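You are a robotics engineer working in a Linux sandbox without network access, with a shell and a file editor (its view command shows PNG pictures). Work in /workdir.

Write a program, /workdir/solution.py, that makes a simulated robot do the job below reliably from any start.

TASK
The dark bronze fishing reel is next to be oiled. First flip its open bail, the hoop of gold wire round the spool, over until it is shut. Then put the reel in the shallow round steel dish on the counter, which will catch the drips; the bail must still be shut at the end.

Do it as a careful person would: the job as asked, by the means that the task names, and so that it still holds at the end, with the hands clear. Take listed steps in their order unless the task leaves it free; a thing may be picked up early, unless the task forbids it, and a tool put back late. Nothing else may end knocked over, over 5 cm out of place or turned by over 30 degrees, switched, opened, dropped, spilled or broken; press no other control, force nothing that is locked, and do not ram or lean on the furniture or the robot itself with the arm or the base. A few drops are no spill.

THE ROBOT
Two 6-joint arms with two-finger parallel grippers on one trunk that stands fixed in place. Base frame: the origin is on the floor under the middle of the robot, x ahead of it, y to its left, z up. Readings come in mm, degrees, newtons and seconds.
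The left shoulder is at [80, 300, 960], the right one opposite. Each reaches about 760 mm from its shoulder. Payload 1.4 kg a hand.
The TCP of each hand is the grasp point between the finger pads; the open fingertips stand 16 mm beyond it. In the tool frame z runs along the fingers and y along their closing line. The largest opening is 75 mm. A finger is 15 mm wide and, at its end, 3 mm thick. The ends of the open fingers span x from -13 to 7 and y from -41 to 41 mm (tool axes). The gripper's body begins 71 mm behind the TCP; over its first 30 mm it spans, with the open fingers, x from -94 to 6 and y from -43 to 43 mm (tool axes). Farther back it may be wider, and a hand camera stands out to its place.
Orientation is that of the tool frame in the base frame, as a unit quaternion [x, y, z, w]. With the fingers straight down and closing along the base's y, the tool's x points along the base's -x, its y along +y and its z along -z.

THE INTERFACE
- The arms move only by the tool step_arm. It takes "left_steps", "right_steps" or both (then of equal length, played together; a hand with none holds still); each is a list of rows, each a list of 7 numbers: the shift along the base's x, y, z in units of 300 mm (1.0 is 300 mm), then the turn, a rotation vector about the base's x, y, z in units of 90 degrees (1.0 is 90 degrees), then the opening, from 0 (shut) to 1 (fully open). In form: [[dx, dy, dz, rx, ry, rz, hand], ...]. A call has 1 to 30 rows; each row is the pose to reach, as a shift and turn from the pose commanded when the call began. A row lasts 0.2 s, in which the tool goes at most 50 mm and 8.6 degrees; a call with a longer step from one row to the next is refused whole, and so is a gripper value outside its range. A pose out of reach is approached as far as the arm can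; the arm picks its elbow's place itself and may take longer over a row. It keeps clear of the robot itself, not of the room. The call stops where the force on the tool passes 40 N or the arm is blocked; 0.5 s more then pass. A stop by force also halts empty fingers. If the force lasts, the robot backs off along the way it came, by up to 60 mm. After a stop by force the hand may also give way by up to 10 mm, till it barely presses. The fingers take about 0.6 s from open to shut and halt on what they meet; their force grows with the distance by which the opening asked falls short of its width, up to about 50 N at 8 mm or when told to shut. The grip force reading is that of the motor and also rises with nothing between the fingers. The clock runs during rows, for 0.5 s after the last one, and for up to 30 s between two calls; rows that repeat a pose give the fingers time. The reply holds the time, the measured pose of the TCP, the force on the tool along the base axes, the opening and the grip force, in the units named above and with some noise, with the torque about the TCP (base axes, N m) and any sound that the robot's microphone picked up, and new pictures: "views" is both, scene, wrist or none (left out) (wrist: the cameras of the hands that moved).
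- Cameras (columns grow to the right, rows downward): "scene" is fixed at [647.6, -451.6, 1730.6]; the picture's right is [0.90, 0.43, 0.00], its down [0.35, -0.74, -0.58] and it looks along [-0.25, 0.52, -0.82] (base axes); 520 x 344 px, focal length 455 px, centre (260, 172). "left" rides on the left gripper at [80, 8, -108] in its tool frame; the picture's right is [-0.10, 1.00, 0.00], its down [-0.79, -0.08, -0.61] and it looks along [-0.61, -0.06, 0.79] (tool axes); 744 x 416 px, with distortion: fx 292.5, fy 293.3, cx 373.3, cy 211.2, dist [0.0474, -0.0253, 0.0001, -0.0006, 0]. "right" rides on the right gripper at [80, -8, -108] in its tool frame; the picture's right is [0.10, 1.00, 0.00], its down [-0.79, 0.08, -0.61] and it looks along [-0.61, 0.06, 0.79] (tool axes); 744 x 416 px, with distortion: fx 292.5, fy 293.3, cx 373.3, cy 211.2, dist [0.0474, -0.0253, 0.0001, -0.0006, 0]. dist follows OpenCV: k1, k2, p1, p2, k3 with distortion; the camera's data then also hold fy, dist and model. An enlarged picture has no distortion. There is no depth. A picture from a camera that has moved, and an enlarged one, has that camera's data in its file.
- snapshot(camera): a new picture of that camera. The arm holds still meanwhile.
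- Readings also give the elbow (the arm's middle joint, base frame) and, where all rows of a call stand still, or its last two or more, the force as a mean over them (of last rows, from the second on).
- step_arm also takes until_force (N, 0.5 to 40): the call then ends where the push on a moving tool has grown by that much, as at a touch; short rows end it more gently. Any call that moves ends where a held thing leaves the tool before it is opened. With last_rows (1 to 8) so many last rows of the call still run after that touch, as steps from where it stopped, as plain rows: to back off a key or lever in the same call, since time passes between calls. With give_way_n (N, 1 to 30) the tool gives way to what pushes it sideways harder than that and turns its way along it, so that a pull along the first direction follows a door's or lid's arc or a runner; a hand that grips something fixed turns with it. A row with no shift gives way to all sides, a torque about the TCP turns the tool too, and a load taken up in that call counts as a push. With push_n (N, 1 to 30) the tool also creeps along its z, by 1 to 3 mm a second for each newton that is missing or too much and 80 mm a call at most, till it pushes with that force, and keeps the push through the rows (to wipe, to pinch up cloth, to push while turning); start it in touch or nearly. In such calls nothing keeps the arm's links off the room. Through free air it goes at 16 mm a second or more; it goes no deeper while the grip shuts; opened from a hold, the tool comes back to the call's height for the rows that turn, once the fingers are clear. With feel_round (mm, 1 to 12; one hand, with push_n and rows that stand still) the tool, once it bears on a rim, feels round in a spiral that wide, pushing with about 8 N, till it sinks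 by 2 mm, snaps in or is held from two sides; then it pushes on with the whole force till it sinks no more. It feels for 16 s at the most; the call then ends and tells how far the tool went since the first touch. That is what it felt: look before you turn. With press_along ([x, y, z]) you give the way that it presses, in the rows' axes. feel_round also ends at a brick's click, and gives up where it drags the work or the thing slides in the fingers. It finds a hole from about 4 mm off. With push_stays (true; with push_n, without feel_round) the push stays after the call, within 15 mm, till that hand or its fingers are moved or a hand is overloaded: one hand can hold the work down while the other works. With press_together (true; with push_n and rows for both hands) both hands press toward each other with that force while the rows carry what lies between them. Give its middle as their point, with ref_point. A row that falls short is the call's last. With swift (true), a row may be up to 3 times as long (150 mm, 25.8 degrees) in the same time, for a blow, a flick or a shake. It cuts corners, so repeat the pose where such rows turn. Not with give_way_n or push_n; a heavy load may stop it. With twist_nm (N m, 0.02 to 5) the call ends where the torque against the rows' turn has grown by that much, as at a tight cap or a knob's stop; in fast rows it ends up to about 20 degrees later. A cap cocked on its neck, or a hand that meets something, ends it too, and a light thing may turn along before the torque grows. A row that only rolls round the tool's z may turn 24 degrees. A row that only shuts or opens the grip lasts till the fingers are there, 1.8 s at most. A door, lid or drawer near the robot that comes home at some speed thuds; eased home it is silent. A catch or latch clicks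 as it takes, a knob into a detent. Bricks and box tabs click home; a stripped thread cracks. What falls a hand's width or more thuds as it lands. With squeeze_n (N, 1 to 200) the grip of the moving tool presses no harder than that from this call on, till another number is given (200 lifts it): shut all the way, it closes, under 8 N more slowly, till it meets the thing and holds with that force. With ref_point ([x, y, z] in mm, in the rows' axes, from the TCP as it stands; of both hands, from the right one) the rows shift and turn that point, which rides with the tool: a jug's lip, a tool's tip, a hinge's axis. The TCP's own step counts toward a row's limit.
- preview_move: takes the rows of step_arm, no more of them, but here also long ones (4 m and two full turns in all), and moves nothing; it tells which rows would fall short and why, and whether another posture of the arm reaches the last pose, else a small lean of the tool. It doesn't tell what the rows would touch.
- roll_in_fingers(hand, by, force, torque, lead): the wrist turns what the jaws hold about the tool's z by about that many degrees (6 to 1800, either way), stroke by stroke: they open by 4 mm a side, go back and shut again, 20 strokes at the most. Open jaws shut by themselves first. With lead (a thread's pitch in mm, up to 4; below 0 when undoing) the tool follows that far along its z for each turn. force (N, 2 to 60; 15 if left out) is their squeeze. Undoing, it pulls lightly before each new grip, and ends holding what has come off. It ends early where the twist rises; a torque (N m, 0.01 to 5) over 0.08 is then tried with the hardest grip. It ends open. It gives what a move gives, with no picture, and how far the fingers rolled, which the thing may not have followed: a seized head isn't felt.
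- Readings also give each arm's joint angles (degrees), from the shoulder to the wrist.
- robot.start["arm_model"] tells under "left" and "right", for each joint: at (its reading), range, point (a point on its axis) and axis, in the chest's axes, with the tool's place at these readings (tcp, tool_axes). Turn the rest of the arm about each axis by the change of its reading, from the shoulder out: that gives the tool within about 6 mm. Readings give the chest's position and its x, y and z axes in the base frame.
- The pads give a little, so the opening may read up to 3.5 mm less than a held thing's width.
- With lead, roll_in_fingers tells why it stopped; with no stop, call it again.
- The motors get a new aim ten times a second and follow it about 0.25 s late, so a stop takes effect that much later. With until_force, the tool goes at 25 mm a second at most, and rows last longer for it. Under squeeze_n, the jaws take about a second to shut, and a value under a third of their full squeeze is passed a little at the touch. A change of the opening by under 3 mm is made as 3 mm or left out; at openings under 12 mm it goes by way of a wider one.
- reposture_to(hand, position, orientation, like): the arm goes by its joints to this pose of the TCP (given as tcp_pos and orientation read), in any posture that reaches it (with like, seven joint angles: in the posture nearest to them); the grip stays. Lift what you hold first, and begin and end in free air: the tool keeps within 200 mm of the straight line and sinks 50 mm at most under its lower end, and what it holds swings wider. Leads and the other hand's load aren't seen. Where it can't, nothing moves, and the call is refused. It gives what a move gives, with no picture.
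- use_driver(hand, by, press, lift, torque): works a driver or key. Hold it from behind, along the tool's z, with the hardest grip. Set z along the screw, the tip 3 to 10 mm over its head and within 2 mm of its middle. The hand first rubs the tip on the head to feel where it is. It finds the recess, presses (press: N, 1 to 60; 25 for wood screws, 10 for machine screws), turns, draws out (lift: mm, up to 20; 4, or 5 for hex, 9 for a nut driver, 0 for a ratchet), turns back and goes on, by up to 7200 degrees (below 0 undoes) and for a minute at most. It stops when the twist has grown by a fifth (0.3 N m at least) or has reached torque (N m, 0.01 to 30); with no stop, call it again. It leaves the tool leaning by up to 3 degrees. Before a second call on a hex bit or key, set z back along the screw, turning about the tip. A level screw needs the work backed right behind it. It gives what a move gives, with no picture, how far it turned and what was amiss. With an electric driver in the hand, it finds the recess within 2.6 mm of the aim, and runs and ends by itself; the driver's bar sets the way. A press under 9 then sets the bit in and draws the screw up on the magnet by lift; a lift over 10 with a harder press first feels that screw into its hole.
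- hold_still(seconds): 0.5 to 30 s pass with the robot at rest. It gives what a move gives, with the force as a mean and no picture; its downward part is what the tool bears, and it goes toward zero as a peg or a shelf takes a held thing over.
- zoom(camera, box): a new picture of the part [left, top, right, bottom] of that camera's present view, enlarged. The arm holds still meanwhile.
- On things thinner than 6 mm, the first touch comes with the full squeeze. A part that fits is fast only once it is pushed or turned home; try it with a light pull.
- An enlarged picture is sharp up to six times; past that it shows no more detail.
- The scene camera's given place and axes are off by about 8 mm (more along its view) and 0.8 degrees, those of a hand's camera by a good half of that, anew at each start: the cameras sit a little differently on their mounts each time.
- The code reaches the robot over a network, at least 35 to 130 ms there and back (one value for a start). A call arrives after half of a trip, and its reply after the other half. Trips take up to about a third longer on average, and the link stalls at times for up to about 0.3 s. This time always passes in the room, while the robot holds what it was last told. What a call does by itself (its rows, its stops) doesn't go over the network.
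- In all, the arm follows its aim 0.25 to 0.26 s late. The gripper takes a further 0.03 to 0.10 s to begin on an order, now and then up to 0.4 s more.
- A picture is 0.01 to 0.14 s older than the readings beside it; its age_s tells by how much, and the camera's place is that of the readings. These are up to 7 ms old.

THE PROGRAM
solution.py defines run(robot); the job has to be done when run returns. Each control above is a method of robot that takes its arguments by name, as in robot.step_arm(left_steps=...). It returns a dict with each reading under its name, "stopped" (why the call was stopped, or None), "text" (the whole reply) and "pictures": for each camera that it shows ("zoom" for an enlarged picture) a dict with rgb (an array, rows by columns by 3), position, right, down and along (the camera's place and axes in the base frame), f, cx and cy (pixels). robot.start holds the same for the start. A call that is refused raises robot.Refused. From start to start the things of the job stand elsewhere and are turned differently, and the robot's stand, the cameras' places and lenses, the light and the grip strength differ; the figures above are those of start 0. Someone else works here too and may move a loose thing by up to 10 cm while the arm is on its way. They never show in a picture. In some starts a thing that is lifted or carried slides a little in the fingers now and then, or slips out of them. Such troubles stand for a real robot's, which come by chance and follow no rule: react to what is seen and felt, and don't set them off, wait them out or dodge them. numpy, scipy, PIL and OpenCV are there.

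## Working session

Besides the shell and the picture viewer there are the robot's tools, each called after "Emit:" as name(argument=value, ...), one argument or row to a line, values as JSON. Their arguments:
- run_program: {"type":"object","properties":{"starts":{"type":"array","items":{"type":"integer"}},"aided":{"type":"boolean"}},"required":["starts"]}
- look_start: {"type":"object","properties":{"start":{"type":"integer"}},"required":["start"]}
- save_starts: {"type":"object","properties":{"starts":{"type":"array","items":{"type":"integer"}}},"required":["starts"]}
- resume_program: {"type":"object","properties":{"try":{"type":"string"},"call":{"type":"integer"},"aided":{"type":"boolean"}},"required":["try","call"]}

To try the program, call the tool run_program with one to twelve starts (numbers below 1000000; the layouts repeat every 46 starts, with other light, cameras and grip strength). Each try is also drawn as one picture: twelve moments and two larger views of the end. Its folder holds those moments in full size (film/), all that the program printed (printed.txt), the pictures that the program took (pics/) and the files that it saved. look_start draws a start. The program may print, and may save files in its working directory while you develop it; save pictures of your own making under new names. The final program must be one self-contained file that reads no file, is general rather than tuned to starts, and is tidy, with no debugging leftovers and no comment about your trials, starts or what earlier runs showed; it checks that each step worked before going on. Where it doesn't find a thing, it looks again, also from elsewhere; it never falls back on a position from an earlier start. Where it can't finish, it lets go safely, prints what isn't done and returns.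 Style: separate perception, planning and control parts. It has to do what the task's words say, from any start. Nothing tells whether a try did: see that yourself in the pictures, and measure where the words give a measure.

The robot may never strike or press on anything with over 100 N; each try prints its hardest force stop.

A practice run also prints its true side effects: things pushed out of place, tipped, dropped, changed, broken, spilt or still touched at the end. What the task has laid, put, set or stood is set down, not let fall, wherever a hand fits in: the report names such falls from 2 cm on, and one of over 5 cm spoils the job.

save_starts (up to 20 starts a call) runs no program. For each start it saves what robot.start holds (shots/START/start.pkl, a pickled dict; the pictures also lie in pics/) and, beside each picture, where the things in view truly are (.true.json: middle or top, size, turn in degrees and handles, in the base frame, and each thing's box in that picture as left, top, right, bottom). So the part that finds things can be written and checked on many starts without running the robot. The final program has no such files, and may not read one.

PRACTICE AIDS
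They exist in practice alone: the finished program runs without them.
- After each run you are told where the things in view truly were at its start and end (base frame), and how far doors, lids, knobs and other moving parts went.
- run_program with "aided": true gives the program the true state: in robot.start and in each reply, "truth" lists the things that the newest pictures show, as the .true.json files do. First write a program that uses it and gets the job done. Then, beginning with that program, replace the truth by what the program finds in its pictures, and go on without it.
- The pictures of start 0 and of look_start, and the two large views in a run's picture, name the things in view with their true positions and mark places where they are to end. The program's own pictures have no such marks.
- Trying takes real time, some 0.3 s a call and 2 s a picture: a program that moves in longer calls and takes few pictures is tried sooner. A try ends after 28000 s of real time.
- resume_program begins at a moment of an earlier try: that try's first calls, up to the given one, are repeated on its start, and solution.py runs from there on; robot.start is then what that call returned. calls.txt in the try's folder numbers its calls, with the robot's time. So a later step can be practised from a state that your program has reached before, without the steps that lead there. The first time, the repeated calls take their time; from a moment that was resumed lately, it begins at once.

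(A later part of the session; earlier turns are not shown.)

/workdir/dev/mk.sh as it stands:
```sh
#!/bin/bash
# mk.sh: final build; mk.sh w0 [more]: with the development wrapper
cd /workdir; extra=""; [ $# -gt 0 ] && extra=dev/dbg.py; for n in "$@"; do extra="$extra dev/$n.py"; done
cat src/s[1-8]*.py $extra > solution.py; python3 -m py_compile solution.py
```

Emit:
run_program(
  starts=[346,116,202,392,254,294],
)

```text
start 346: the program ran to its end; ended at 176 s after 75 calls; force stops 0; side effects: none; picture: runs/040_start346/film.png
truly, at the start (base frame, mm): bronze reel bail middle [581.0, 207.0, 987.0], turned to 118.0 degrees (shut 0.0, open 118.0); bronze reel middle [513.0, 232.0, 949.0], turned -156.0 degrees; parts dish middle [460.0, -247.0, 911.0], turned 173.0 degrees; bronze reel rotor middle [540.0, 204.0, 960.0], turned to -1.7 degrees (shut 0.0, open 360.0); bronze reel spool middle [553.0, 214.0, 980.0], turned -156.0 degrees; bronze reel drag knob middle [567.0, 226.0, 1002.0], turned -156.0 degrees; bronze reel crank middle [562.0, 212.0, 917.0], turned to -0.3 degrees (shut 0.0, open 360.0); bronze reel grip middle [612.0, 234.0, 917.0], turned to 1.9 degrees (shut 0.0, open 360.0)
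truly, at the end (base frame, mm): bronze reel bail middle [484.0, -253.0, 1004.0], turned to -0.0 degrees (shut 0.0, open 118.0); bronze reel middle [441.0, -223.0, 951.0], turned -149.0 degrees; parts dish middle [460.0, -247.0, 911.0], turned 173.0 degrees; bronze reel spool middle [482.0, -232.0, 982.0], turned -149.0 degrees; bronze reel drag knob middle [494.0, -216.0, 1003.0], turned -149.0 degrees; bronze reel rotor middle [472.0, -246.0, 963.0], turned to 0.1 degrees (shut 0.0, open 360.0); bronze reel crank middle [492.0, -237.0, 920.0], turned to 0.0 degrees (shut 0.0, open 360.0)
truly, parts that move: bronze reel bail turns from 0 (shut) to 118 (open) degrees: 118 at the start, -0 to 118 on the way, -0 at the end; bronze reel rotor turns from 0 (shut) to 360 (open) degrees: -1.7 at the start, -4.5 to 0.1 on the way, 0.1 at the end; bronze reel crank turns from 0 (shut) to 360 (open) degrees: -0.3 at the start, -0.9 to 0 on the way, 0 at the end; bronze reel grip turns from 0 (shut) to 360 (open) degrees: 1.9 at the start, 1.8 to 45.6 on the way, 45 at the end; bronze reel anti-reverse switch turns from -22 (shut) to 22 (open) degrees: -22 at the start, -22 to -22 on the way, -22 at the end; small silver reel rotor turns from 0 (shut) to 360 (open) degrees: -0 at the start, -0 to -0 on the way, -0 at the end; small silver reel crank turns from 0 (shut) to 360 (open) degrees: -0 at the start, -0 to -0 on the way, -0 at the end; small silver reel grip turns from 0 (shut) to 360 (open) degrees: 0 at the start, 0 to 0 on the way, 0 at the end
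Done: the bail is shut and the reel lies in the dish.
Fl(83,11) Ll(67,21) calls 75 t 175 cpu 77 fails 1

start 116: the program ran to its end; ended at 183 s after 76 calls; force stops 0; side effects: none; picture: runs/040_start116/film.png
truly, at the start (base frame, mm): bronze reel bail middle [581.0, 207.0, 987.0], turned to 118.0 degrees (shut 0.0, open 118.0); bronze reel middle [513.0, 232.0, 949.0], turned -156.0 degrees; parts dish middle [460.0, -247.0, 911.0], turned 173.0 degrees; bronze reel rotor middle [540.0, 204.0, 960.0], turned to -1.7 degrees (shut 0.0, open 360.0); bronze reel spool middle [553.0, 214.0, 980.0], turned -156.0 degrees; bronze reel drag knob middle [567.0, 226.0, 1002.0], turned -156.0 degrees; bronze reel crank middle [562.0, 212.0, 917.0], turned to -0.3 degrees (shut 0.0, open 360.0); bronze reel grip middle [612.0, 234.0, 917.0], turned to 1.9 degrees (shut 0.0, open 360.0)
truly, at the end (base frame, mm): bronze reel bail middle [485.0, -253.0, 1004.0], turned to -0.0 degrees (shut 0.0, open 118.0); bronze reel middle [442.0, -223.0, 951.0], turned -149.0 degrees; parts dish middle [460.0, -247.0, 911.0], turned 173.0 degrees; bronze reel spool middle [484.0, -232.0, 982.0], turned -149.0 degrees; bronze reel drag knob middle [496.0, -217.0, 1003.0], turned -149.0 degrees; bronze reel rotor middle [473.0, -246.0, 963.0], turned to 2.7 degrees (shut 0.0, open 360.0); bronze reel crank middle [493.0, -238.0, 920.0], turned to 0.5 degrees (shut 0.0, open 360.0)
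truly, parts that move: bronze reel bail turns from 0 (shut) to 118 (open) degrees: 118 at the start, -0 to 118 on the way, -0 at the end; bronze reel rotor turns from 0 (shut) to 360 (open) degrees: -1.7 at the start, -4.3 to 2.7 on the way, 2.7 at the end; bronze reel crank turns from 0 (shut) to 360 (open) degrees: -0.3 at the start, -0.8 to 0.5 on the way, 0.5 at the end; bronze reel grip turns from 0 (shut) to 360 (open) degrees: 1.9 at the start, 1.9 to 20.1 on the way, 20.1 at the end; small silver reel rotor turns from 0 (shut) to 360 (open) degrees: -0 at the start, -0 to -0 on the way, -0 at the end; small silver reel bail turns from 0 (shut) to 118 (open) degrees: -0 at the start, -0 to -0 on the way, -0 at the end; small silver reel crank turns from 0 (shut) to 360 (open) degrees: -0 at the start, -0 to -0 on the way, -0 at the end; small silver reel grip turns from 0 (shut) to 360 (open) degrees: 0 at the start, 0 to 0 on the way, 0 at the end
Done: the bail is shut and the reel lies in the dish.
Fl(83,11) Ll(67,21) calls 76 t 181 cpu 83 fails 1

start 202: the program ran to its end; ended at 185 s after 89 calls; force stops 0; side effects: none; picture: runs/040_start202/film.png
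truly, at the start (base frame, mm): bronze reel bail middle [564.0, 73.0, 986.0], turned to 118.0 degrees (shut 0.0, open 118.0); bronze reel middle [496.0, 100.0, 949.0], turned -157.0 degrees; parts dish middle [477.0, -157.0, 911.0], turned 84.0 degrees; bronze reel rotor middle [522.0, 71.0, 960.0], turned to -2.7 degrees (shut 0.0, open 360.0); bronze reel spool middle [535.0, 81.0, 980.0], turned -157.0 degrees; bronze reel drag knob middle [549.0, 93.0, 1002.0], turned -157.0 degrees
truly, at the end (base frame, mm): bronze reel bail middle [498.0, -166.0, 1004.0], turned to -0.0 degrees (shut 0.0, open 118.0); bronze reel middle [461.0, -129.0, 951.0], turned -160.0 degrees; parts dish middle [477.0, -157.0, 911.0], turned 84.0 degrees; bronze reel anti-reverse switch middle [485.0, -190.0, 950.0], turned to -22.0 degrees (shut -22.0, open 22.0); bronze reel rotor middle [488.0, -157.0, 963.0], turned to 2.1 degrees (shut 0.0, open 360.0); bronze reel spool middle [501.0, -146.0, 982.0], turned -160.0 degrees; bronze reel drag knob middle [515.0, -132.0, 1003.0], turned -160.0 degrees
truly, parts that move: bronze reel bail turns from 0 (shut) to 118 (open) degrees: 118 at the start, -0 to 118 on the way, -0 at the end; bronze reel rotor turns from 0 (shut) to 360 (open) degrees: -2.7 at the start, -4.2 to 2.1 on the way, 2.1 at the end; bronze reel crank turns from 0 (shut) to 360 (open) degrees: -0.5 at the start, -0.8 to 0.4 on the way, 0.4 at the end; bronze reel grip turns from 0 (shut) to 360 (open) degrees: 1.6 at the start, 1.6 to 9.1 on the way, 9.1 at the end; small silver reel rotor turns from 0 (shut) to 360 (open) degrees: -0 at the start, -0 to -0 on the way, -0 at the end; medium silver reel rotor turns from 0 (shut) to 360 (open) degrees: -0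 at the start, -0 to -0 on the way, -0 at the end; bronze reel anti-reverse switch turns from -22 (shut) to 22 (open) degrees: -22 at the start, -22 to -22 on the way, -22 at the end; large silver reel bail turns from 0 (shut) to 118 (open) degrees: -0 at the start, -0 to -0 on the way, -0 at the end
Done: the bail is shut and the reel lies in the dish.
Fl(63,21) Ll(67,21) calls 89 t 184 cpu 71 fails 3

start 392: the program ran to its end; ended at 191 s after 80 calls; force stops 0; side effects: none; picture: runs/040_start392/film.png
truly, at the start (base frame, mm): bronze reel bail middle [581.0, 207.0, 987.0], turned to 118.0 degrees (shut 0.0, open 118.0); bronze reel middle [513.0, 232.0, 949.0], turned -156.0 degrees; parts dish middle [460.0, -247.0, 911.0], turned 173.0 degrees; bronze reel rotor middle [540.0, 204.0, 960.0], turned to -1.7 degrees (shut 0.0, open 360.0); bronze reel spool middle [553.0, 214.0, 980.0], turned -156.0 degrees; bronze reel drag knob middle [567.0, 226.0, 1002.0], turned -156.0 degrees; bronze reel crank middle [562.0, 212.0, 917.0], turned to -0.3 degrees (shut 0.0, open 360.0); bronze reel grip middle [612.0, 234.0, 917.0], turned to 1.9 degrees (shut 0.0, open 360.0)
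truly, at the end (base frame, mm): bronze reel bail middle [483.0, -253.0, 1005.0], turned to -0.0 degrees (shut 0.0, open 118.0); bronze reel middle [443.0, -224.0, 951.0], turned -150.0 degrees; parts dish middle [460.0, -247.0, 911.0], turned 173.0 degrees; bronze reel anti-reverse switch middle [477.0, -280.0, 950.0], turned to -22.0 degrees (shut -22.0, open 22.0); bronze reel spool middle [485.0, -234.0, 982.0], turned -150.0 degrees; bronze reel rotor middle [474.0, -247.0, 963.0], turned to 6.7 degrees (shut 0.0, open 360.0); bronze reel drag knob middle [497.0, -218.0, 1003.0], turned -150.0 degrees; bronze reel crank middle [494.0, -239.0, 920.0], turned to 1.3 degrees (shut 0.0, open 360.0); bronze reel grip middle [541.0, -210.0, 917.0], turned to 20.8 degrees (shut 0.0, open 360.0)
truly, parts that move: bronze reel bail turns from 0 (shut) to 118 (open) degrees: 118 at the start, -0 to 118 on the way, -0 at the end; bronze reel rotor turns from 0 (shut) to 360 (open) degrees: -1.7 at the start, -4.1 to 6.7 on the way, 6.7 at the end; bronze reel crank turns from 0 (shut) to 360 (open) degrees: -0.3 at the start, -0.8 to 1.3 on the way, 1.3 at the end; bronze reel grip turns from 0 (shut) to 360 (open) degrees: 1.9 at the start, 1.8 to 20.8 on the way, 20.8 at the end; bronze reel anti-reverse switch turns from -22 (shut) to 22 (open) degrees: -22 at the start, -22 to -22 on the way, -22 at the end; small silver reel rotor turns from 0 (shut) to 360 (open) degrees: -0 at the start, -0 to -0 on the way, -0 at the end; small silver reel bail turns from 0 (shut) to 118 (open) degrees: -0 at the start, -0 to -0 on the way, -0 at the end; small silver reel crank turns from 0 (shut) to 360 (open) degrees: -0 at the start, -0 to -0 on the way, -0 at the end
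Done: the bail is shut and the reel lies in the dish.
Fl(83,11) Ll(67,21) calls 80 t 189 cpu 87 fails 0

start 254: the program ran to its end; ended at 175 s after 77 calls; force stops 0; side effects: none; picture: runs/040_start254/film.png
truly, at the start (base frame, mm): bronze reel bail middle [581.0, 207.0, 987.0], turned to 118.0 degrees (shut 0.0, open 118.0); bronze reel middle [513.0, 232.0, 949.0], turned -156.0 degrees; parts dish middle [460.0, -247.0, 911.0], turned 173.0 degrees; bronze reel rotor middle [540.0, 204.0, 960.0], turned to -1.7 degrees (shut 0.0, open 360.0); bronze reel spool middle [553.0, 214.0, 980.0], turned -156.0 degrees; bronze reel drag knob middle [567.0, 226.0, 1002.0], turned -156.0 degrees; bronze reel crank middle [562.0, 212.0, 917.0], turned to -0.3 degrees (shut 0.0, open 360.0); bronze reel grip middle [612.0, 234.0, 917.0], turned to 1.9 degrees (shut 0.0, open 360.0)
truly, at the end (base frame, mm): bronze reel bail middle [485.0, -253.0, 1004.0], turned to -0.0 degrees (shut 0.0, open 118.0); bronze reel middle [443.0, -223.0, 951.0], turned -151.0 degrees; parts dish middle [460.0, -247.0, 911.0], turned 173.0 degrees; bronze reel anti-reverse switch middle [476.0, -279.0, 950.0], turned to -22.0 degrees (shut -22.0, open 22.0); bronze reel spool middle [485.0, -233.0, 982.0], turned -151.0 degrees; bronze reel drag knob middle [497.0, -217.0, 1003.0], turned -151.0 degrees; bronze reel rotor middle [474.0, -246.0, 963.0], turned to 2.8 degrees (shut 0.0, open 360.0); bronze reel crank middle [494.0, -239.0, 920.0], turned to 0.5 degrees (shut 0.0, open 360.0)
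truly, parts that move: bronze reel bail turns from 0 (shut) to 118 (open) degrees: 118 at the start, -0 to 118 on the way, -0 at the end; bronze reel rotor turns from 0 (shut) to 360 (open) degrees: -1.7 at the start, -4.4 to 2.8 on the way, 2.8 at the end; bronze reel crank turns from 0 (shut) to 360 (open) degrees: -0.3 at the start, -0.8 to 0.5 on the way, 0.5 at the end; bronze reel grip turns from 0 (shut) to 360 (open) degrees: 1.9 at the start, 1.9 to 36.4 on the way, 36.4 at the end; bronze reel anti-reverse switch turns from -22 (shut) to 22 (open) degrees: -22 at the start, -22 to -22 on the way, -22 at the end; small silver reel rotor turns from 0 (shut) to 360 (open) degrees: -0 at the start, -0 to -0 on the way, -0 at the end; small silver reel crank turns from 0 (shut) to 360 (open) degrees: -0 at the start, -0 to -0 on the way, -0 at the end; small silver reel grip turns from 0 (shut) to 360 (open) degrees: 0 at the start, 0 to 0 on the way, 0 at the end
Done: the bail is shut and the reel lies in the dish.
Fl(86,14) Ll(67,21) calls 77 t 173 cpu 67 fails 1

start 294: the program ran to its end; ended at 152 s after 76 calls; force stops 0; side effects: none; picture: runs/040_start294/film.png
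truly, at the start (base frame, mm): bronze reel bail middle [564.0, 73.0, 986.0], turned to 118.0 degrees (shut 0.0, open 118.0); bronze reel middle [496.0, 100.0, 949.0], turned -157.0 degrees; parts dish middle [477.0, -157.0, 911.0], turned 84.0 degrees; bronze reel rotor middle [522.0, 71.0, 960.0], turned to -2.7 degrees (shut 0.0, open 360.0); bronze reel crank middle [544.0, 78.0, 917.0], turned to -0.5 degrees (shut 0.0, open 360.0); bronze reel spool middle [535.0, 81.0, 980.0], turned -157.0 degrees; bronze reel drag knob middle [549.0, 93.0, 1002.0], turned -157.0 degrees; bronze reel grip middle [594.0, 100.0, 917.0], turned to 1.6 degrees (shut 0.0, open 360.0)
truly, at the end (base frame, mm): bronze reel bail middle [498.0, -167.0, 1004.0], turned to -0.0 degrees (shut 0.0, open 118.0); bronze reel middle [461.0, -130.0, 951.0], turned -160.0 degrees; parts dish middle [477.0, -157.0, 911.0], turned 84.0 degrees; bronze reel rotor middle [487.0, -158.0, 963.0], turned to -0.2 degrees (shut 0.0, open 360.0); bronze reel spool middle [500.0, -146.0, 982.0], turned -160.0 degrees; bronze reel drag knob middle [515.0, -133.0, 1003.0], turned -160.0 degrees
truly, parts that move: bronze reel bail turns from 0 (shut) to 118 (open) degrees: 118 at the start, -0 to 118 on the way, -0 at the end; bronze reel rotor turns from 0 (shut) to 360 (open) degrees: -2.7 at the start, -4.1 to -0.2 on the way, -0.2 at the end; bronze reel crank turns from 0 (shut) to 360 (open) degrees: -0.5 at the start, -0.8 to -0 on the way, -0 at the end; bronze reel grip turns from 0 (shut) to 360 (open) degrees: 1.6 at the start, 0.4 to 1.6 on the way, 0.4 at the end; large silver reel bail turns from 0 (shut) to 118 (open) degrees: -0 at the start, -0 to -0 on the way, -0 at the end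; medium silver reel rotor turns from 0 (shut) to 360 (open) degrees: -0 at the start, -0 to -0 on the way, -0 at the end; medium silver reel crank turns from 0 (shut) to 360 (open) degrees: -0 at the start, -0 to -0 on the way, -0 at the end; bronze reel anti-reverse switch turns from -22 (shut) to 22 (open) degrees: -22 at the start, -22 to -22 on the way, -22 at the end
Done: the bail is shut and the reel lies in the dish.
Fl(62,27) Ll(67,21) calls 76 t 151 cpu 53 fails 0
```

```bash
cd /workdir; dev/mk.sh; cp solution.py dev/final_041.py; md5sum solution.py; wc -l solution.py; awk 'length>115{print FILENAME": "FNR}' solution.py; grep -n -i -E "truth|pickle|open\(|imwrite|start ?[0-9]|trial|debug|TODO" solution.py; diff dev/final_034.py solution.py; sed -n 1,40p solution.py; ls runs | sed 's/.*start//' | sort -n | uniq | awk '$1>246' | tr '\n' ' '
```

```text
6187020be3d57f4ec121b7a16c212187  solution.py
1891 solution.py
988,992c988,992
< # which the reel will lie still, the places where it has been set down, the front and back of the
< # counter's plain strip, how far back the reel has been seen to lie (so that nothing else lies
< # there), the errors of each arm's joint readings, and by how many degrees or millimetres the
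< # limits for planning may be passed.
< World = namedtuple('World', 'reel bail rotor attitudes visited dish strip farthest offsets leeway')
---
> # which the reel will lie still, the places where it has been set down, the strokes that the bail
> # has been given, the front and back of the counter's plain strip, how far back the reel has been
> # seen to lie (so that nothing else lies there), the errors of each arm's joint readings, and by
> # how many degrees or millimetres the limits for planning may be passed.
> World = namedtuple('World', 'reel bail rotor attitudes visited tried dish strip farthest offsets leeway')
1132c1132
< MOVE_COST = 5.
---
> MOVE_COST, REPEAT_COST = 5., 4.
1182a1183
>     At the hoop's side the lever is short and the reel gives way more, so the fingers go in deeper.
1186c1187
<     inward = -unit(touch * [1.3, 0, 1])
---
>     inward, aside = -unit(touch * [1.3, 0, 1]), (touch[:, 0] / 35) ** 2
1192,1193c1193,1194
<     tools, slant = tools @ shift([2, 0, -8]), slant[:, 1:].max(1)
<     tools, slant, angles, touch = (values[slant < 60] for values in (tools, slant, angles, touch))
---
>     tools, slant = tools @ shift([2, 0, -8] + aside[:, None, None] * [0, 0, 5]), slant[:, 1:].max(1)
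>     tools, slant, angles, aside = (values[slant < 60] for values in (tools, slant, angles, aside))
1195c1196
<     costs = (slant / 45) ** 2 + (touch[:, 0] / 35) ** 2 + (np.maximum(0, .2 - load) / .15) ** 2
---
>     costs = (slant / 45) ** 2 + aside + (np.maximum(0, .2 - load) / .15) ** 2
1218,1220c1219,1226
< def strokes_for(rotor, place):
<     """The strokes, with their costs, that keep clear of the counter when the reel lies like this."""
<     strokes, costs = all_strokes(4 * round(rotor / 4))
---
> def strokes_for(world, place):
>     """The strokes, with their costs, that keep clear of the counter when the reel lies like this.
> 
>     A stroke costs more the more it is like one that has left the bail open.
>     """
>     strokes, costs = all_strokes(4 * round(world.rotor / 4))
>     for stroke in world.tried:
>         costs = costs + REPEAT_COST / (1 + (angle_between(strokes[:, 2, :3, 2], stroke[2, :3, 2]) / 20) ** 2)
1357c1363
<         strokes, costs = strokes_for(self.world.rotor, RESTING)
---
>         strokes, costs = strokes_for(self.world, RESTING)
1393c1399
<         strokes, costs = strokes_for(world.rotor, world.reel)
---
>         strokes, costs = strokes_for(world, world.reel)
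1581c1587,1588
<         self.strip, self.farthest, self.attitudes, self.visited, self.setbacks = None, 0., [RESTING], [], 0
---
>         self.strip, self.farthest, self.attitudes = None, 0., [RESTING]
>         self.visited, self.tried, self.setbacks = [], [], 0
1591c1598
<         return World(belief.place('reel'), belief.bail, belief.rotor, self.attitudes, self.visited,
---
>         return World(belief.place('reel'), belief.bail, belief.rotor, self.attitudes, self.visited, self.tried,
1728a1736
>         """Push the wire over, stage by stage so that the hand keeps to its arc."""
1730c1738,1740
<         self.arms.follow(hand, self.belief.place('reel') @ stroke[1:], SLOW)
---
>         self.tried.append(stroke)
>         for tool in self.belief.place('reel') @ stroke[1:]:
>             self.arms.follow(hand, [tool], SLOW)
"""Flip the bail of the bronze fishing reel shut, then set the reel in the steel dish.

Units are millimetres and degrees. Poses are 4x4 matrices, stacked along leading axes
where many are handled at once. The file has five parts: geometry, the shapes of the
things, perception, planning, and control with the job itself at the end.
"""
import contextlib
import copy
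import functools
import itertools
from collections import namedtuple

import cv2
import numpy as np
from scipy import fft, ndimage
from scipy.spatial import cKDTree
from scipy.spatial.transform import Rotation

# ======================================================================================
# Geometry and kinematics
# ======================================================================================


def norm(v):
    return np.linalg.norm(v, axis=-1)


def unit(v):
    v = np.asarray(v, float)
    return v / (norm(v)[..., None] + 1e-12)


def shift(offset):
    offset = np.asarray(offset, float)
    T = np.tile(np.eye(4), offset.shape[:-1] + (1, 1))
    T[..., :3, 3] = offset
    return T


def turn(axis, degrees):
248 254 294 300 301 302 303 304 305 306 307 308 309 310 311 312 313 314 315 316 317 318 319 320 321 322 323 324 325 326 327 328 329 330 331 332 333 334 335 336 337 338 339 340 341 342 343 344 345 346 347 348 349 350 351 352 353 354 392 
```

Emit:
run_program(
  starts=[355,356,357,358,359,360,361,362,363,364,365,366],
)

```text
start 355: the program ran to its end; ended at 147 s after 75 calls; force stops 0; side effects: none; picture: runs/041_start355/film.png
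truly, at the start (base frame, mm): bronze reel bail middle [504.0, 52.0, 986.0], turned to 118.0 degrees (shut 0.0, open 118.0); bronze reel middle [568.0, 86.0, 949.0], turned 73.0 degrees; parts dish middle [486.0, -120.0, 911.0], turned 33.0 degrees; bronze reel anti-reverse switch middle [506.0, 108.0, 944.0], turned to -22.0 degrees (shut -22.0, open 22.0); bronze reel rotor middle [529.0, 85.0, 960.0], turned to -2.8 degrees (shut 0.0, open 360.0); bronze reel spool middle [529.0, 69.0, 980.0], turned 73.0 degrees; bronze reel drag knob middle [528.0, 50.0, 1002.0], turned 73.0 degrees; bronze reel crank middle [521.0, 63.0, 917.0], turned to -0.5 degrees (shut 0.0, open 360.0); bronze reel grip middle [505.0, 11.0, 917.0], turned to 1.9 degrees (shut 0.0, open 360.0)
truly, at the end (base frame, mm): bronze reel bail middle [455.0, -132.0, 1003.0], turned to -0.0 degrees (shut 0.0, open 118.0); bronze reel middle [509.0, -127.0, 951.0], turned 70.0 degrees; parts dish middle [486.0, -120.0, 911.0], turned 33.0 degrees; bronze reel drag knob middle [472.0, -166.0, 1003.0], turned 70.0 degrees; bronze reel spool middle [471.0, -146.0, 982.0], turned 70.0 degrees; bronze reel grip middle [444.0, -200.0, 917.0], turned to 2.5 degrees (shut 0.0, open 360.0); bronze reel rotor middle [471.0, -129.0, 963.0], turned to -3.5 degrees (shut 0.0, open 360.0); bronze reel crank middle [461.0, -148.0, 920.0], turned to -0.7 degrees (shut 0.0, open 360.0); bronze reel anti-reverse switch middle [447.0, -105.0, 950.0], turned to -22.0 degrees (shut -22.0, open 22.0)
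truly, parts that move: bronze reel bail turns from 0 (shut) to 118 (open) degrees: 118 at the start, -0 to 118 on the way, -0 at the end; bronze reel anti-reverse switch turns from -22 (shut) to 22 (open) degrees: -22 at the start, -22 to -22 on the way, -22 at the end; bronze reel rotor turns from 0 (shut) to 360 (open) degrees: -2.8 at the start, -3.5 to -2.8 on the way, -3.5 at the end; bronze reel crank turns from 0 (shut) to 360 (open) degrees: -0.5 at the start, -0.7 to -0.5 on the way, -0.7 at the end; bronze reel grip turns from 0 (shut) to 360 (open) degrees: 1.9 at the start, 1.9 to 2.5 on the way, 2.5 at the end; medium silver reel rotor turns from 0 (shut) to 360 (open) degrees: -0 at the start, -0 to -0 on the way, -0 at the end; medium silver reel bail turns from 0 (shut) to 118 (open) degrees: -0 at the start, -0 to -0 on the way, -0 at the end; large silver reel bail turns from 0 (shut) to 118 (open) degrees: -0 at the start, -0 to -0 on the way, -0 at the end
Done: the bail is shut and the reel lies in the dish.

start 356: the program ran to its end; ended at 157 s after 75 calls; force stops 0; side effects: none; picture: runs/041_start356/film.png
truly, at the start (base frame, mm): bronze reel bail middle [504.0, -14.0, 987.0], turned to 118.0 degrees (shut 0.0, open 118.0); bronze reel middle [575.0, -1.0, 949.0], turned 55.0 degrees; parts dish middle [504.0, -324.0, 911.0], turned 170.0 degrees; bronze reel anti-reverse switch middle [523.0, 38.0, 944.0], turned to -22.0 degrees (shut -22.0, open 22.0); bronze reel rotor middle [537.0, 10.0, 960.0], turned to -1.7 degrees (shut 0.0, open 360.0); bronze reel spool middle [532.0, -6.0, 980.0], turned 55.0 degrees; bronze reel drag knob middle [526.0, -23.0, 1002.0], turned 55.0 degrees; bronze reel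 crank middle [523.0, -8.0, 917.0], turned to -0.3 degrees (shut 0.0, open 360.0); bronze reel grip middle [492.0, -53.0, 917.0], turned to 1.9 degrees (shut 0.0, open 360.0)
truly, at the end (base frame, mm): bronze reel bail middle [470.0, -324.0, 1003.0], turned to -0.0 degrees (shut 0.0, open 118.0); bronze reel middle [522.0, -338.0, 951.0], turned 50.0 degrees; parts dish middle [504.0, -324.0, 911.0], turned 170.0 degrees; bronze reel drag knob middle [474.0, -362.0, 1004.0], turned 50.0 degrees; bronze reel spool middle [480.0, -343.0, 982.0], turned 50.0 degrees; bronze reel rotor middle [485.0, -327.0, 963.0], turned to -3.5 degrees (shut 0.0, open 360.0); bronze reel grip middle [437.0, -386.0, 918.0], turned to 2.7 degrees (shut 0.0, open 360.0); bronze reel anti-reverse switch middle [471.0, -297.0, 949.0], turned to -22.0 degrees (shut -22.0, open 22.0); bronze reel crank middle [469.0, -342.0, 920.0], turned to -0.7 degrees (shut 0.0, open 360.0)
truly, parts that move: bronze reel bail turns from 0 (shut) to 118 (open) degrees: 118 at the start, -0 to 118 on the way, -0 at the end; bronze reel anti-reverse switch turns from -22 (shut) to 22 (open) degrees: -22 at the start, -22 to -22 on the way, -22 at the end; bronze reel rotor turns from 0 (shut) to 360 (open) degrees: -1.7 at the start, -3.7 to -1.7 on the way, -3.5 at the end; bronze reel crank turns from 0 (shut) to 360 (open) degrees: -0.3 at the start, -0.7 to -0.3 on the way, -0.7 at the end; bronze reel grip turns from 0 (shut) to 360 (open) degrees: 1.9 at the start, 1.9 to 2.7 on the way, 2.7 at the end; medium silver reel rotor turns from 0 (shut) to 360 (open) degrees: -0 at the start, -0 to -0 on the way, -0 at the end; medium silver reel crank turns from 0 (shut) to 360 (open) degrees: -0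 at the start, -0 to -0 on the way, -0 at the end; small silver reel rotor turns from 0 (shut) to 360 (open) degrees: -0 at the start, -0 to -0 on the way, -0 at the end
Done: the bail is shut and the reel lies in the dish.

start 357: the program ran to its end; ended at 225 s after 117 calls; force stops 0; side effects: none; picture: runs/041_start357/film.png
truly, at the start (base frame, mm): bronze reel bail middle [659.0, 165.0, 986.0], turned to 118.0 degrees (shut 0.0, open 118.0); bronze reel middle [657.0, 237.0, 949.0], turned 136.0 degrees; parts dish middle [398.0, -127.0, 911.0], turned -29.0 degrees; bronze reel anti-reverse switch middle [610.0, 192.0, 944.0], turned to -22.0 degrees (shut -22.0, open 22.0); bronze reel rotor middle [641.0, 202.0, 960.0], turned to -2.8 degrees (shut 0.0, open 360.0); bronze reel spool middle [655.0, 194.0, 980.0], turned 136.0 degrees; bronze reel drag knob middle [671.0, 186.0, 1002.0], turned 136.0 degrees; bronze reel crank middle [656.0, 185.0, 917.0], turned to -0.5 degrees (shut 0.0, open 360.0); bronze reel grip middle [696.0, 147.0, 917.0], turned to 2.4 degrees (shut 0.0, open 360.0)
truly, at the end (base frame, mm): bronze reel bail middle [373.0, -149.0, 1003.0], turned to -0.0 degrees (shut 0.0, open 118.0); bronze reel middle [423.0, -126.0, 951.0], turned 90.0 degrees; parts dish middle [398.0, -127.0, 911.0], turned -29.0 degrees; bronze reel drag knob middle [401.0, -175.0, 1003.0], turned 90.0 degrees; bronze reel spool middle [393.0, -157.0, 982.0], turned 90.0 degrees; bronze reel grip middle [387.0, -217.0, 917.0], turned to 26.5 degrees (shut 0.0, open 360.0); bronze reel rotor middle [387.0, -141.0, 963.0], turned to -3.5 degrees (shut 0.0, open 360.0); bronze reel anti-reverse switch middle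 [357.0, -127.0, 950.0], turned to -22.0 degrees (shut -22.0, open 22.0); bronze reel crank middle [384.0, -162.0, 920.0], turned to -0.7 degrees (shut 0.0, open 360.0)
truly, parts that move: bronze reel bail turns from 0 (shut) to 118 (open) degrees: 118 at the start, -0 to 118 on the way, -0 at the end; bronze reel anti-reverse switch turns from -22 (shut) to 22 (open) degrees: -22 at the start, -22 to -22 on the way, -22 at the end; bronze reel rotor turns from 0 (shut) to 360 (open) degrees: -2.8 at the start, -3.6 to -0.7 on the way, -3.5 at the end; bronze reel crank turns from 0 (shut) to 360 (open) degrees: -0.5 at the start, -0.7 to -0.1 on the way, -0.7 at the end; bronze reel grip turns from 0 (shut) to 360 (open) degrees: 2.4 at the start, 1.3 to 27.3 on the way, 26.5 at the end; medium silver reel rotor turns from 0 (shut) to 360 (open) degrees: -0 at the start, -0 to -0 on the way, -0 at the end; small silver reel rotor turns from 0 (shut) to 360 (open) degrees: -0 at the start, -0 to -0 on the way, -0 at the end; small silver reel crank turns from 0 (shut) to 360 (open) degrees: -0 at the start, -0 to -0 on the way, -0 at the end
Done: the bail is shut and the reel lies in the dish.

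start 358: the program ran to its end; ended at 150 s after 75 calls; force stops 0; side effects: none; picture: runs/041_start358/film.png
truly, at the start (base frame, mm): bronze reel bail middle [581.0, 71.0, 987.0], turned to 118.0 degrees (shut 0.0, open 118.0); bronze reel middle [518.0, 35.0, 949.0], turned -105.0 degrees; parts dish middle [501.0, -190.0, 911.0], turned 12.0 degrees; bronze reel grip middle [578.0, 113.0, 917.0], turned to 1.9 degrees (shut 0.0, open 360.0); bronze reel crank middle [564.0, 59.0, 917.0], turned to -0.3 degrees (shut 0.0, open 360.0); bronze reel drag knob middle [556.0, 72.0, 1002.0], turned -105.0 degrees; bronze reel spool middle [557.0, 54.0, 980.0], turned -105.0 degrees; bronze reel rotor middle [557.0, 38.0, 960.0], turned to -1.7 degrees (shut 0.0, open 360.0)
truly, at the end (base frame, mm): bronze reel bail middle [526.0, -179.0, 1003.0], turned to -0.0 degrees (shut 0.0, open 118.0); bronze reel middle [471.0, -185.0, 951.0], turned -110.0 degrees; parts dish middle [501.0, -190.0, 911.0], turned 12.0 degrees; bronze reel drag knob middle [509.0, -145.0, 1003.0], turned -110.0 degrees; bronze reel spool middle [509.0, -165.0, 982.0], turned -110.0 degrees; bronze reel rotor middle [510.0, -183.0, 963.0], turned to -3.5 degrees (shut 0.0, open 360.0)
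truly, parts that move: bronze reel bail turns from 0 (shut) to 118 (open) degrees: 118 at the start, -0 to 118 on the way, -0 at the end; bronze reel grip turns from 0 (shut) to 360 (open) degrees: 1.9 at the start, 1.9 to 4.5 on the way, 4.5 at the end; bronze reel crank turns from 0 (shut) to 360 (open) degrees: -0.3 at the start, -0.7 to -0.3 on the way, -0.7 at the end; bronze reel rotor turns from 0 (shut) to 360 (open) degrees: -1.7 at the start, -3.8 to -1.7 on the way, -3.5 at the end; small silver reel rotor turns from 0 (shut) to 360 (open) degrees: -0 at the start, -0 to -0 on the way, -0 at the end; small silver reel bail turns from 0 (shut) to 118 (open) degrees: -0 at the start, -0 to -0 on the way, -0 at the end; small silver reel crank turns from 0 (shut) to 360 (open) degrees: -0 at the start, -0 to -0 on the way, -0 at the end; small silver reel grip turns from 0 (shut) to 360 (open) degrees: 0 at the start, 0 to 0 on the way, 0 at the end
Done: the bail is shut and the reel lies in the dish.

start 359: the program ran to its end; ended at 307 s after 157 calls; force stops 0; side effects: none; picture: runs/041_start359/film.png
truly, at the start (base frame, mm): bronze reel bail middle [658.0, 128.0, 987.0], turned to 118.0 degrees (shut 0.0, open 118.0); bronze reel middle [680.0, 197.0, 949.0], turned 117.0 degrees; parts dish middle [701.0, -225.0, 911.0], turned 155.0 degrees; bronze reel crank middle [662.0, 148.0, 917.0], turned to -0.3 degrees (shut 0.0, open 360.0); bronze reel spool middle [664.0, 157.0, 980.0], turned 117.0 degrees; bronze reel drag knob middle [677.0, 144.0, 1002.0], turned 117.0 degrees; bronze reel grip middle [688.0, 99.0, 917.0], turned to 1.9 degrees (shut 0.0, open 360.0)
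truly, at the end (base frame, mm): bronze reel bail middle [687.0, -199.0, 1005.0], turned to -0.0 degrees (shut 0.0, open 118.0); bronze reel middle [701.0, -248.0, 951.0], turned -9.0 degrees; parts dish middle [701.0, -225.0, 911.0], turned 155.0 degrees
truly, parts that move: bronze reel bail turns from 0 (shut) to 118 (open) degrees: 118 at the start, -0 to 118 on the way, -0 at the end; bronze reel crank turns from 0 (shut) to 360 (open) degrees: -0.3 at the start, -0.7 to 1.4 on the way, 0.8 at the end; bronze reel grip turns from 0 (shut) to 360 (open) degrees: 1.9 at the start, 1.9 to 33 on the way, 33 at the end; small silver reel rotor turns from 0 (shut) to 360 (open) degrees: -0 at the start, -0 to -0 on the way, -0 at the end; bronze reel rotor turns from 0 (shut) to 360 (open) degrees: -1.7 at the start, -3.6 to 7.2 on the way, 4 at the end; bronze reel anti-reverse switch turns from -22 (shut) to 22 (open) degrees: -22 at the start, -22 to -22 on the way, -22 at the end; small silver reel crank turns from 0 (shut) to 360 (open) degrees: -0 at the start, -0 to -0 on the way, -0 at the end; small silver reel bail turns from 0 (shut) to 118 (open) degrees: -0 at the start, -0 to -0 on the way, -0 at the end
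Done: the bail is shut and the reel lies in the dish.

start 360: the program ran to its end; ended at 146 s after 74 calls; force stops 0; side effects: none; picture: runs/041_start360/film.png
truly, at the start (base frame, mm): bronze reel bail middle [545.0, -40.0, 987.0], turned to 118.0 degrees (shut 0.0, open 118.0); bronze reel middle [611.0, -11.0, 949.0], turned 68.0 degrees; parts dish middle [480.0, -188.0, 911.0], turned -116.0 degrees; bronze reel anti-reverse switch middle [551.0, 15.0, 944.0], turned to -22.0 degrees (shut -22.0, open 22.0); bronze reel rotor middle [572.0, -9.0, 960.0], turned to -1.8 degrees (shut 0.0, open 360.0); bronze reel spool middle [570.0, -25.0, 980.0], turned 68.0 degrees; bronze reel drag knob middle [569.0, -44.0, 1002.0], turned 68.0 degrees; bronze reel crank middle [562.0, -30.0, 917.0], turned to -0.3 degrees (shut 0.0, open 360.0)
truly, at the end (base frame, mm): bronze reel bail middle [449.0, -195.0, 1003.0], turned to -0.0 degrees (shut 0.0, open 118.0); bronze reel middle [503.0, -199.0, 951.0], turned 60.0 degrees; parts dish middle [480.0, -188.0, 911.0], turned -116.0 degrees; bronze reel drag knob middle [460.0, -231.0, 1003.0], turned 60.0 degrees; bronze reel spool middle [463.0, -212.0, 982.0], turned 60.0 degrees; bronze reel grip middle [427.0, -261.0, 917.0], turned to 1.6 degrees (shut 0.0, open 360.0); bronze reel rotor middle [465.0, -194.0, 963.0], turned to -2.5 degrees (shut 0.0, open 360.0); bronze reel crank middle [452.0, -212.0, 920.0], turned to -0.5 degrees (shut 0.0, open 360.0)
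truly, parts that move: bronze reel bail turns from 0 (shut) to 118 (open) degrees: 118 at the start, -0 to 118 on the way, -0 at the end; bronze reel anti-reverse switch turns from -22 (shut) to 22 (open) degrees: -22 at the start, -22 to -22 on the way, -22 at the end; bronze reel rotor turns from 0 (shut) to 360 (open) degrees: -1.8 at the start, -3.6 to -1.8 on the way, -2.5 at the end; bronze reel crank turns from 0 (shut) to 360 (open) degrees: -0.3 at the start, -0.7 to -0.3 on the way, -0.5 at the end; bronze reel grip turns from 0 (shut) to 360 (open) degrees: 1.9 at the start, 1.6 to 3.1 on the way, 1.6 at the end; large silver reel bail turns from 0 (shut) to 118 (open) degrees: -0 at the start, -0 to -0 on the way, -0 at the end; medium silver reel rotor turns from 0 (shut) to 360 (open) degrees: -0 at the start, -0 to -0 on the way, -0 at the end; medium silver reel crank turns from 0 (shut) to 360 (open) degrees: -0 at the start, -0 to -0 on the way, -0 at the end
Done: the bail is shut and the reel lies in the dish.

start 361: the program ran to its end; ended at 147 s after 76 calls; force stops 0; side effects: none; picture: runs/041_start361/film.png
truly, at the start (base frame, mm): bronze reel bail middle [542.0, 157.0, 986.0], turned to 118.0 degrees (shut 0.0, open 118.0); bronze reel middle [512.0, 91.0, 949.0], turned -70.0 degrees; parts dish middle [481.0, -72.0, 911.0], turned -91.0 degrees; bronze reel grip middle [516.0, 189.0, 917.0], turned to 1.9 degrees (shut 0.0, open 360.0); bronze reel drag knob middle [522.0, 144.0, 1002.0], turned -70.0 degrees; bronze reel spool middle [533.0, 129.0, 980.0], turned -70.0 degrees; bronze reel crank middle [536.0, 138.0, 917.0], turned to -0.5 degrees (shut 0.0, open 360.0); bronze reel rotor middle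 [542.0, 116.0, 960.0], turned to -2.8 degrees (shut 0.0, open 360.0)
truly, at the end (base frame, mm): bronze reel bail middle [498.0, -47.0, 1003.0], turned to -0.0 degrees (shut 0.0, open 118.0); bronze reel middle [454.0, -80.0, 951.0], turned -79.0 degrees; parts dish middle [481.0, -72.0, 911.0], turned -91.0 degrees
truly, parts that move: bronze reel bail turns from 0 (shut) to 118 (open) degrees: 118 at the start, -0 to 118 on the way, -0 at the end; bronze reel grip turns from 0 (shut) to 360 (open) degrees: 1.9 at the start, 1.9 to 2.9 on the way, 2.9 at the end; bronze reel crank turns from 0 (shut) to 360 (open) degrees: -0.5 at the start, -0.7 to -0.5 on the way, -0.7 at the end; bronze reel rotor turns from 0 (shut) to 360 (open) degrees: -2.8 at the start, -3.7 to -2.8 on the way, -3.5 at the end; small silver reel rotor turns from 0 (shut) to 360 (open) degrees: -0 at the start, -0 to -0 on the way, -0 at the end; small silver reel crank turns from 0 (shut) to 360 (open) degrees: -0 at the start, -0 to -0 on the way, -0 at the end; small silver reel grip turns from 0 (shut) to 360 (open) degrees: 0 at the start, 0 to 0 on the way, 0 at the end; small silver reel bail turns from 0 (shut) to 118 (open) degrees: -0 at the start, -0 to -0 on the way, -0 at the end
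Done: the bail is shut and the reel lies in the dish.

start 362: the program ran to its end; ended at 233 s after 115 calls; force stops 0; side effects: none; picture: runs/041_start362/film.png
truly, at the start (base frame, mm): bronze reel bail middle [377.0, 117.0, 987.0], turned to 118.0 degrees (shut 0.0, open 118.0); bronze reel middle [445.0, 91.0, 949.0], turned 23.0 degrees; parts dish middle [565.0, -145.0, 911.0], turned 174.0 degrees; bronze reel spool middle [406.0, 109.0, 980.0], turned 23.0 degrees; bronze reel drag knob middle [392.0, 97.0, 1002.0], turned 23.0 degrees; bronze reel rotor middle [419.0, 119.0, 960.0], turned to -1.7 degrees (shut 0.0, open 360.0); bronze reel crank middle [397.0, 111.0, 917.0], turned to -0.3 degrees (shut 0.0, open 360.0); bronze reel grip middle [347.0, 89.0, 917.0], turned to 1.9 degrees (shut 0.0, open 360.0)
truly, at the end (base frame, mm): bronze reel bail middle [541.0, -123.0, 1003.0], turned to -0.0 degrees (shut 0.0, open 118.0); bronze reel middle [564.0, -173.0, 951.0], turned 1.0 degrees; parts dish middle [565.0, -145.0, 911.0], turned 174.0 degrees; bronze reel drag knob middle [515.0, -151.0, 1004.0], turned 1.0 degrees; bronze reel spool middle [533.0, -144.0, 982.0], turned 1.0 degrees; bronze reel grip middle [472.0, -139.0, 918.0], turned to 2.2 degrees (shut 0.0, open 360.0)
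truly, parts that move: bronze reel bail turns from 0 (shut) to 118 (open) degrees: 118 at the start, -0 to 118 on the way, -0 at the end; bronze reel rotor turns from 0 (shut) to 360 (open) degrees: -1.7 at the start, -3.6 to -1.7 on the way, -3.4 at the end; bronze reel crank turns from 0 (shut) to 360 (open) degrees: -0.3 at the start, -0.7 to -0.3 on the way, -0.7 at the end; bronze reel grip turns from 0 (shut) to 360 (open) degrees: 1.9 at the start, 1.9 to 2.2 on the way, 2.2 at the end; small silver reel rotor turns from 0 (shut) to 360 (open) degrees: -0 at the start, -0 to -0 on the way, -0 at the end; small silver reel crank turns from 0 (shut) to 360 (open) degrees: -0 at the start, -0 to -0 on the way, -0 at the end; bronze reel anti-reverse switch turns from -22 (shut) to 22 (open) degrees: -22 at the start, -22 to -22 on the way, -22 at the end; medium silver reel rotor turns from 0 (shut) to 360 (open) degrees: -0 at the start, -0 to -0 on the way, -0 at the end
Done: the bail is shut and the reel lies in the dish.

start 363: the program ran to its end; ended at 149 s after 75 calls; force stops 0; side effects: none; picture: runs/041_start363/film.png
truly, at the start (base frame, mm): bronze reel bail middle [527.0, 173.0, 987.0], turned to 118.0 degrees (shut 0.0, open 118.0); bronze reel middle [464.0, 211.0, 949.0], turned -166.0 degrees; parts dish middle [505.0, -103.0, 911.0], turned -103.0 degrees; bronze reel rotor middle [486.0, 178.0, 960.0], turned to -1.8 degrees (shut 0.0, open 360.0); bronze reel spool middle [500.0, 186.0, 980.0], turned -166.0 degrees; bronze reel drag knob middle [516.0, 195.0, 1002.0], turned -166.0 degrees; bronze reel crank middle [509.0, 182.0, 917.0], turned to -0.3 degrees (shut 0.0, open 360.0); bronze reel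 grip middle [562.0, 195.0, 917.0], turned to 1.9 degrees (shut 0.0, open 360.0)
truly, at the end (base frame, mm): bronze reel bail middle [530.0, -109.0, 1003.0], turned to -0.0 degrees (shut 0.0, open 118.0); bronze reel middle [485.0, -79.0, 951.0], turned -149.0 degrees; parts dish middle [505.0, -103.0, 911.0], turned -103.0 degrees
truly, parts that move: bronze reel bail turns from 0 (shut) to 118 (open) degrees: 118 at the start, -0 to 118 on the way, -0 at the end; bronze reel rotor turns from 0 (shut) to 360 (open) degrees: -1.8 at the start, -4.2 to -1.8 on the way, -2.5 at the end; bronze reel crank turns from 0 (shut) to 360 (open) degrees: -0.3 at the start, -0.8 to -0.3 on the way, -0.5 at the end; bronze reel grip turns from 0 (shut) to 360 (open) degrees: 1.9 at the start, 1.9 to 14.4 on the way, 14 at the end; small silver reel rotor turns from 0 (shut) to 360 (open) degrees: -0 at the start, -0 to -0 on the way, -0 at the end; small silver reel crank turns from 0 (shut) to 360 (open) degrees: -0 at the start, -0 to -0 on the way, -0 at the end; small silver reel grip turns from 0 (shut) to 360 (open) degrees: 0 at the start, 0 to 0 on the way, 0 at the end; bronze reel anti-reverse switch turns from -22 (shut) to 22 (open) degrees: -22 at the start, -22 to -22 on the way, -22 at the end
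Done: the bail is shut and the reel lies in the dish.

start 364: the program ran to its end; ended at 157 s after 77 calls; force stops 0; side effects: none; picture: runs/041_start364/film.png
truly, at the start (base frame, mm): bronze reel bail middle [555.0, 240.0, 986.0], turned to 118.0 degrees (shut 0.0, open 118.0); bronze reel middle [556.0, 167.0, 949.0], turned -45.0 degrees; parts dish middle [724.0, -81.0, 911.0], turned 95.0 degrees; bronze reel spool middle [559.0, 210.0, 980.0], turned -45.0 degrees; bronze reel rotor middle [573.0, 202.0, 960.0], turned to -2.8 degrees (shut 0.0, open 360.0)
truly, at the end (base frame, mm): bronze reel bail middle [708.0, -59.0, 1003.0], turned to -0.0 degrees (shut 0.0, open 118.0); bronze reel middle [713.0, -113.0, 951.0], turned -20.0 degrees; parts dish middle [724.0, -81.0, 911.0], turned 95.0 degrees
truly, parts that move: bronze reel bail turns from 0 (shut) to 118 (open) degrees: 118 at the start, -0 to 118 on the way, -0 at the end; bronze reel rotor turns from 0 (shut) to 360 (open) degrees: -2.8 at the start, -3.6 to -2.8 on the way, -3.5 at the end; small silver reel rotor turns from 0 (shut) to 360 (open) degrees: -0 at the start, -0 to -0 on the way, -0 at the end; bronze reel grip turns from 0 (shut) to 360 (open) degrees: 1.6 at the start, 1.6 to 1.8 on the way, 1.8 at the end; bronze reel crank turns from 0 (shut) to 360 (open) degrees: -0.5 at the start, -0.7 to -0.5 on the way, -0.7 at the end; small silver reel crank turns from 0 (shut) to 360 (open) degrees: -0 at the start, -0 to -0 on the way, -0 at the end; large silver reel bail turns from 0 (shut) to 118 (open) degrees: -0 at the start, -0 to -0 on the way, -0 at the end; large silver reel rotor turns from 0 (shut) to 360 (open) degrees: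 0 at the start, 0 to 0 on the way, 0 at the end
Done: the bail is shut and the reel lies in the dish.

start 365: the program ran to its end; ended at 152 s after 77 calls; force stops 0; side effects: none; picture: runs/041_start365/film.png
truly, at the start (base frame, mm): bronze reel bail middle [594.0, 64.0, 986.0], turned to 118.0 degrees (shut 0.0, open 118.0); bronze reel middle [526.0, 87.0, 949.0], turned -155.0 degrees; parts dish middle [436.0, -127.0, 911.0], turned -161.0 degrees; bronze reel rotor middle [553.0, 59.0, 960.0], turned to -2.8 degrees (shut 0.0, open 360.0); bronze reel crank middle [574.0, 68.0, 917.0], turned to -0.5 degrees (shut 0.0, open 360.0); bronze reel spool middle [565.0, 70.0, 980.0], turned -155.0 degrees; bronze reel drag knob middle [579.0, 82.0, 1002.0], turned -155.0 degrees; bronze reel grip middle [624.0, 92.0, 917.0], turned to 1.6 degrees (shut 0.0, open 360.0)
truly, at the end (base frame, mm): bronze reel bail middle [460.0, -139.0, 1003.0], turned to -0.0 degrees (shut 0.0, open 118.0); bronze reel middle [421.0, -101.0, 951.0], turned -159.0 degrees; parts dish middle [436.0, -127.0, 911.0], turned -161.0 degrees; bronze reel rotor middle [448.0, -129.0, 963.0], turned to -3.5 degrees (shut 0.0, open 360.0); bronze reel spool middle [460.0, -117.0, 982.0], turned -159.0 degrees; bronze reel drag knob middle [475.0, -104.0, 1003.0], turned -159.0 degrees; bronze reel crank middle [469.0, -124.0, 920.0], turned to -0.7 degrees (shut 0.0, open 360.0)
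truly, parts that move: bronze reel bail turns from 0 (shut) to 118 (open) degrees: 118 at the start, -0 to 118 on the way, -0 at the end; bronze reel rotor turns from 0 (shut) to 360 (open) degrees: -2.8 at the start, -3.9 to -2.8 on the way, -3.5 at the end; bronze reel crank turns from 0 (shut) to 360 (open) degrees: -0.5 at the start, -0.7 to -0.5 on the way, -0.7 at the end; bronze reel grip turns from 0 (shut) to 360 (open) degrees: 1.6 at the start, 1.6 to 5.6 on the way, 5.1 at the end; small silver reel rotor turns from 0 (shut) to 360 (open) degrees: -0 at the start, -0 to -0 on the way, -0 at the end; small silver reel crank turns from 0 (shut) to 360 (open) degrees: -0 at the start, -0 to -0 on the way, -0 at the end; small silver reel bail turns from 0 (shut) to 118 (open) degrees: -0 at the start, -0 to -0 on the way, -0 at the end; medium silver reel rotor turns from 0 (shut) to 360 (open) degrees: -0 at the start, -0 to -0 on the way, -0 at the end
Done: the bail is shut and the reel lies in the dish.

start 366: the program ran to its end; ended at 224 s after 113 calls; force stops 0; side effects: none; picture: runs/041_start366/film.png
truly, at the start (base frame, mm): bronze reel bail middle [658.0, 68.0, 986.0], turned to 118.0 degrees (shut 0.0, open 118.0); bronze reel middle [666.0, 140.0, 949.0], turned 127.0 degrees; parts dish middle [554.0, -44.0, 911.0], turned 25.0 degrees; bronze reel anti-reverse switch middle [613.0, 102.0, 944.0], turned to -22.0 degrees (shut -22.0, open 22.0); bronze reel rotor middle [645.0, 108.0, 960.0], turned to -2.8 degrees (shut 0.0, open 360.0); bronze reel spool middle [658.0, 98.0, 980.0], turned 127.0 degrees; bronze reel drag knob middle [673.0, 87.0, 1002.0], turned 127.0 degrees; bronze reel crank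 middle [658.0, 89.0, 917.0], turned to -0.5 degrees (shut 0.0, open 360.0)
truly, at the end (base frame, mm): bronze reel bail middle [525.0, -56.0, 1003.0], turned to -0.0 degrees (shut 0.0, open 118.0); bronze reel middle [579.0, -50.0, 951.0], turned 70.0 degrees; parts dish middle [554.0, -44.0, 911.0], turned 25.0 degrees
truly, parts that move: bronze reel bail turns from 0 (shut) to 118 (open) degrees: 118 at the start, -0 to 118 on the way, -0 at the end; bronze reel anti-reverse switch turns from -22 (shut) to 22 (open) degrees: -22 at the start, -22 to -22 on the way, -22 at the end; bronze reel rotor turns from 0 (shut) to 360 (open) degrees: -2.8 at the start, -3.6 to -2.8 on the way, -3.5 at the end; bronze reel crank turns from 0 (shut) to 360 (open) degrees: -0.5 at the start, -0.7 to -0.5 on the way, -0.7 at the end; bronze reel grip turns from 0 (shut) to 360 (open) degrees: 1.7 at the start, 1.7 to 8.1 on the way, 8.1 at the end; medium silver reel rotor turns from 0 (shut) to 360 (open) degrees: -0 at the start, -0 to -0 on the way, -0 at the end; medium silver reel bail turns from 0 (shut) to 118 (open) degrees: -0 at the start, -0 to -0 on the way, -0 at the end; small silver reel rotor turns from 0 (shut) to 360 (open) degrees: -0 at the start, -0 to -0 on the way, -0 at the end
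Done: the bail is shut and the reel lies in the dish.
```

```bash
cd /workdir; python3 - <<'E'
import cv2,glob,numpy as np
im=cv2.imread('runs/041_start355/film.png');print(im.shape)
import os;print(sorted(os.listdir('runs/041_start355/film')))
E
for s in 355 356 357 358 359 360 361 362 363 364 365 366; do cat runs/041_start$s/printed.txt; done | sort | uniq -c
```

```text
(1000, 1280, 3)
['00_0s.png', '01_11s.png', '02_20s.png', '03_23s.png', '04_55s.png', '05_66s.png', '06_72s.png', '07_90s.png', '08_102s.png', '09_121s.png', '10_136s.png', '11_147s.png']
     12 Done: the bail is shut and the reel lies in the dish.
```

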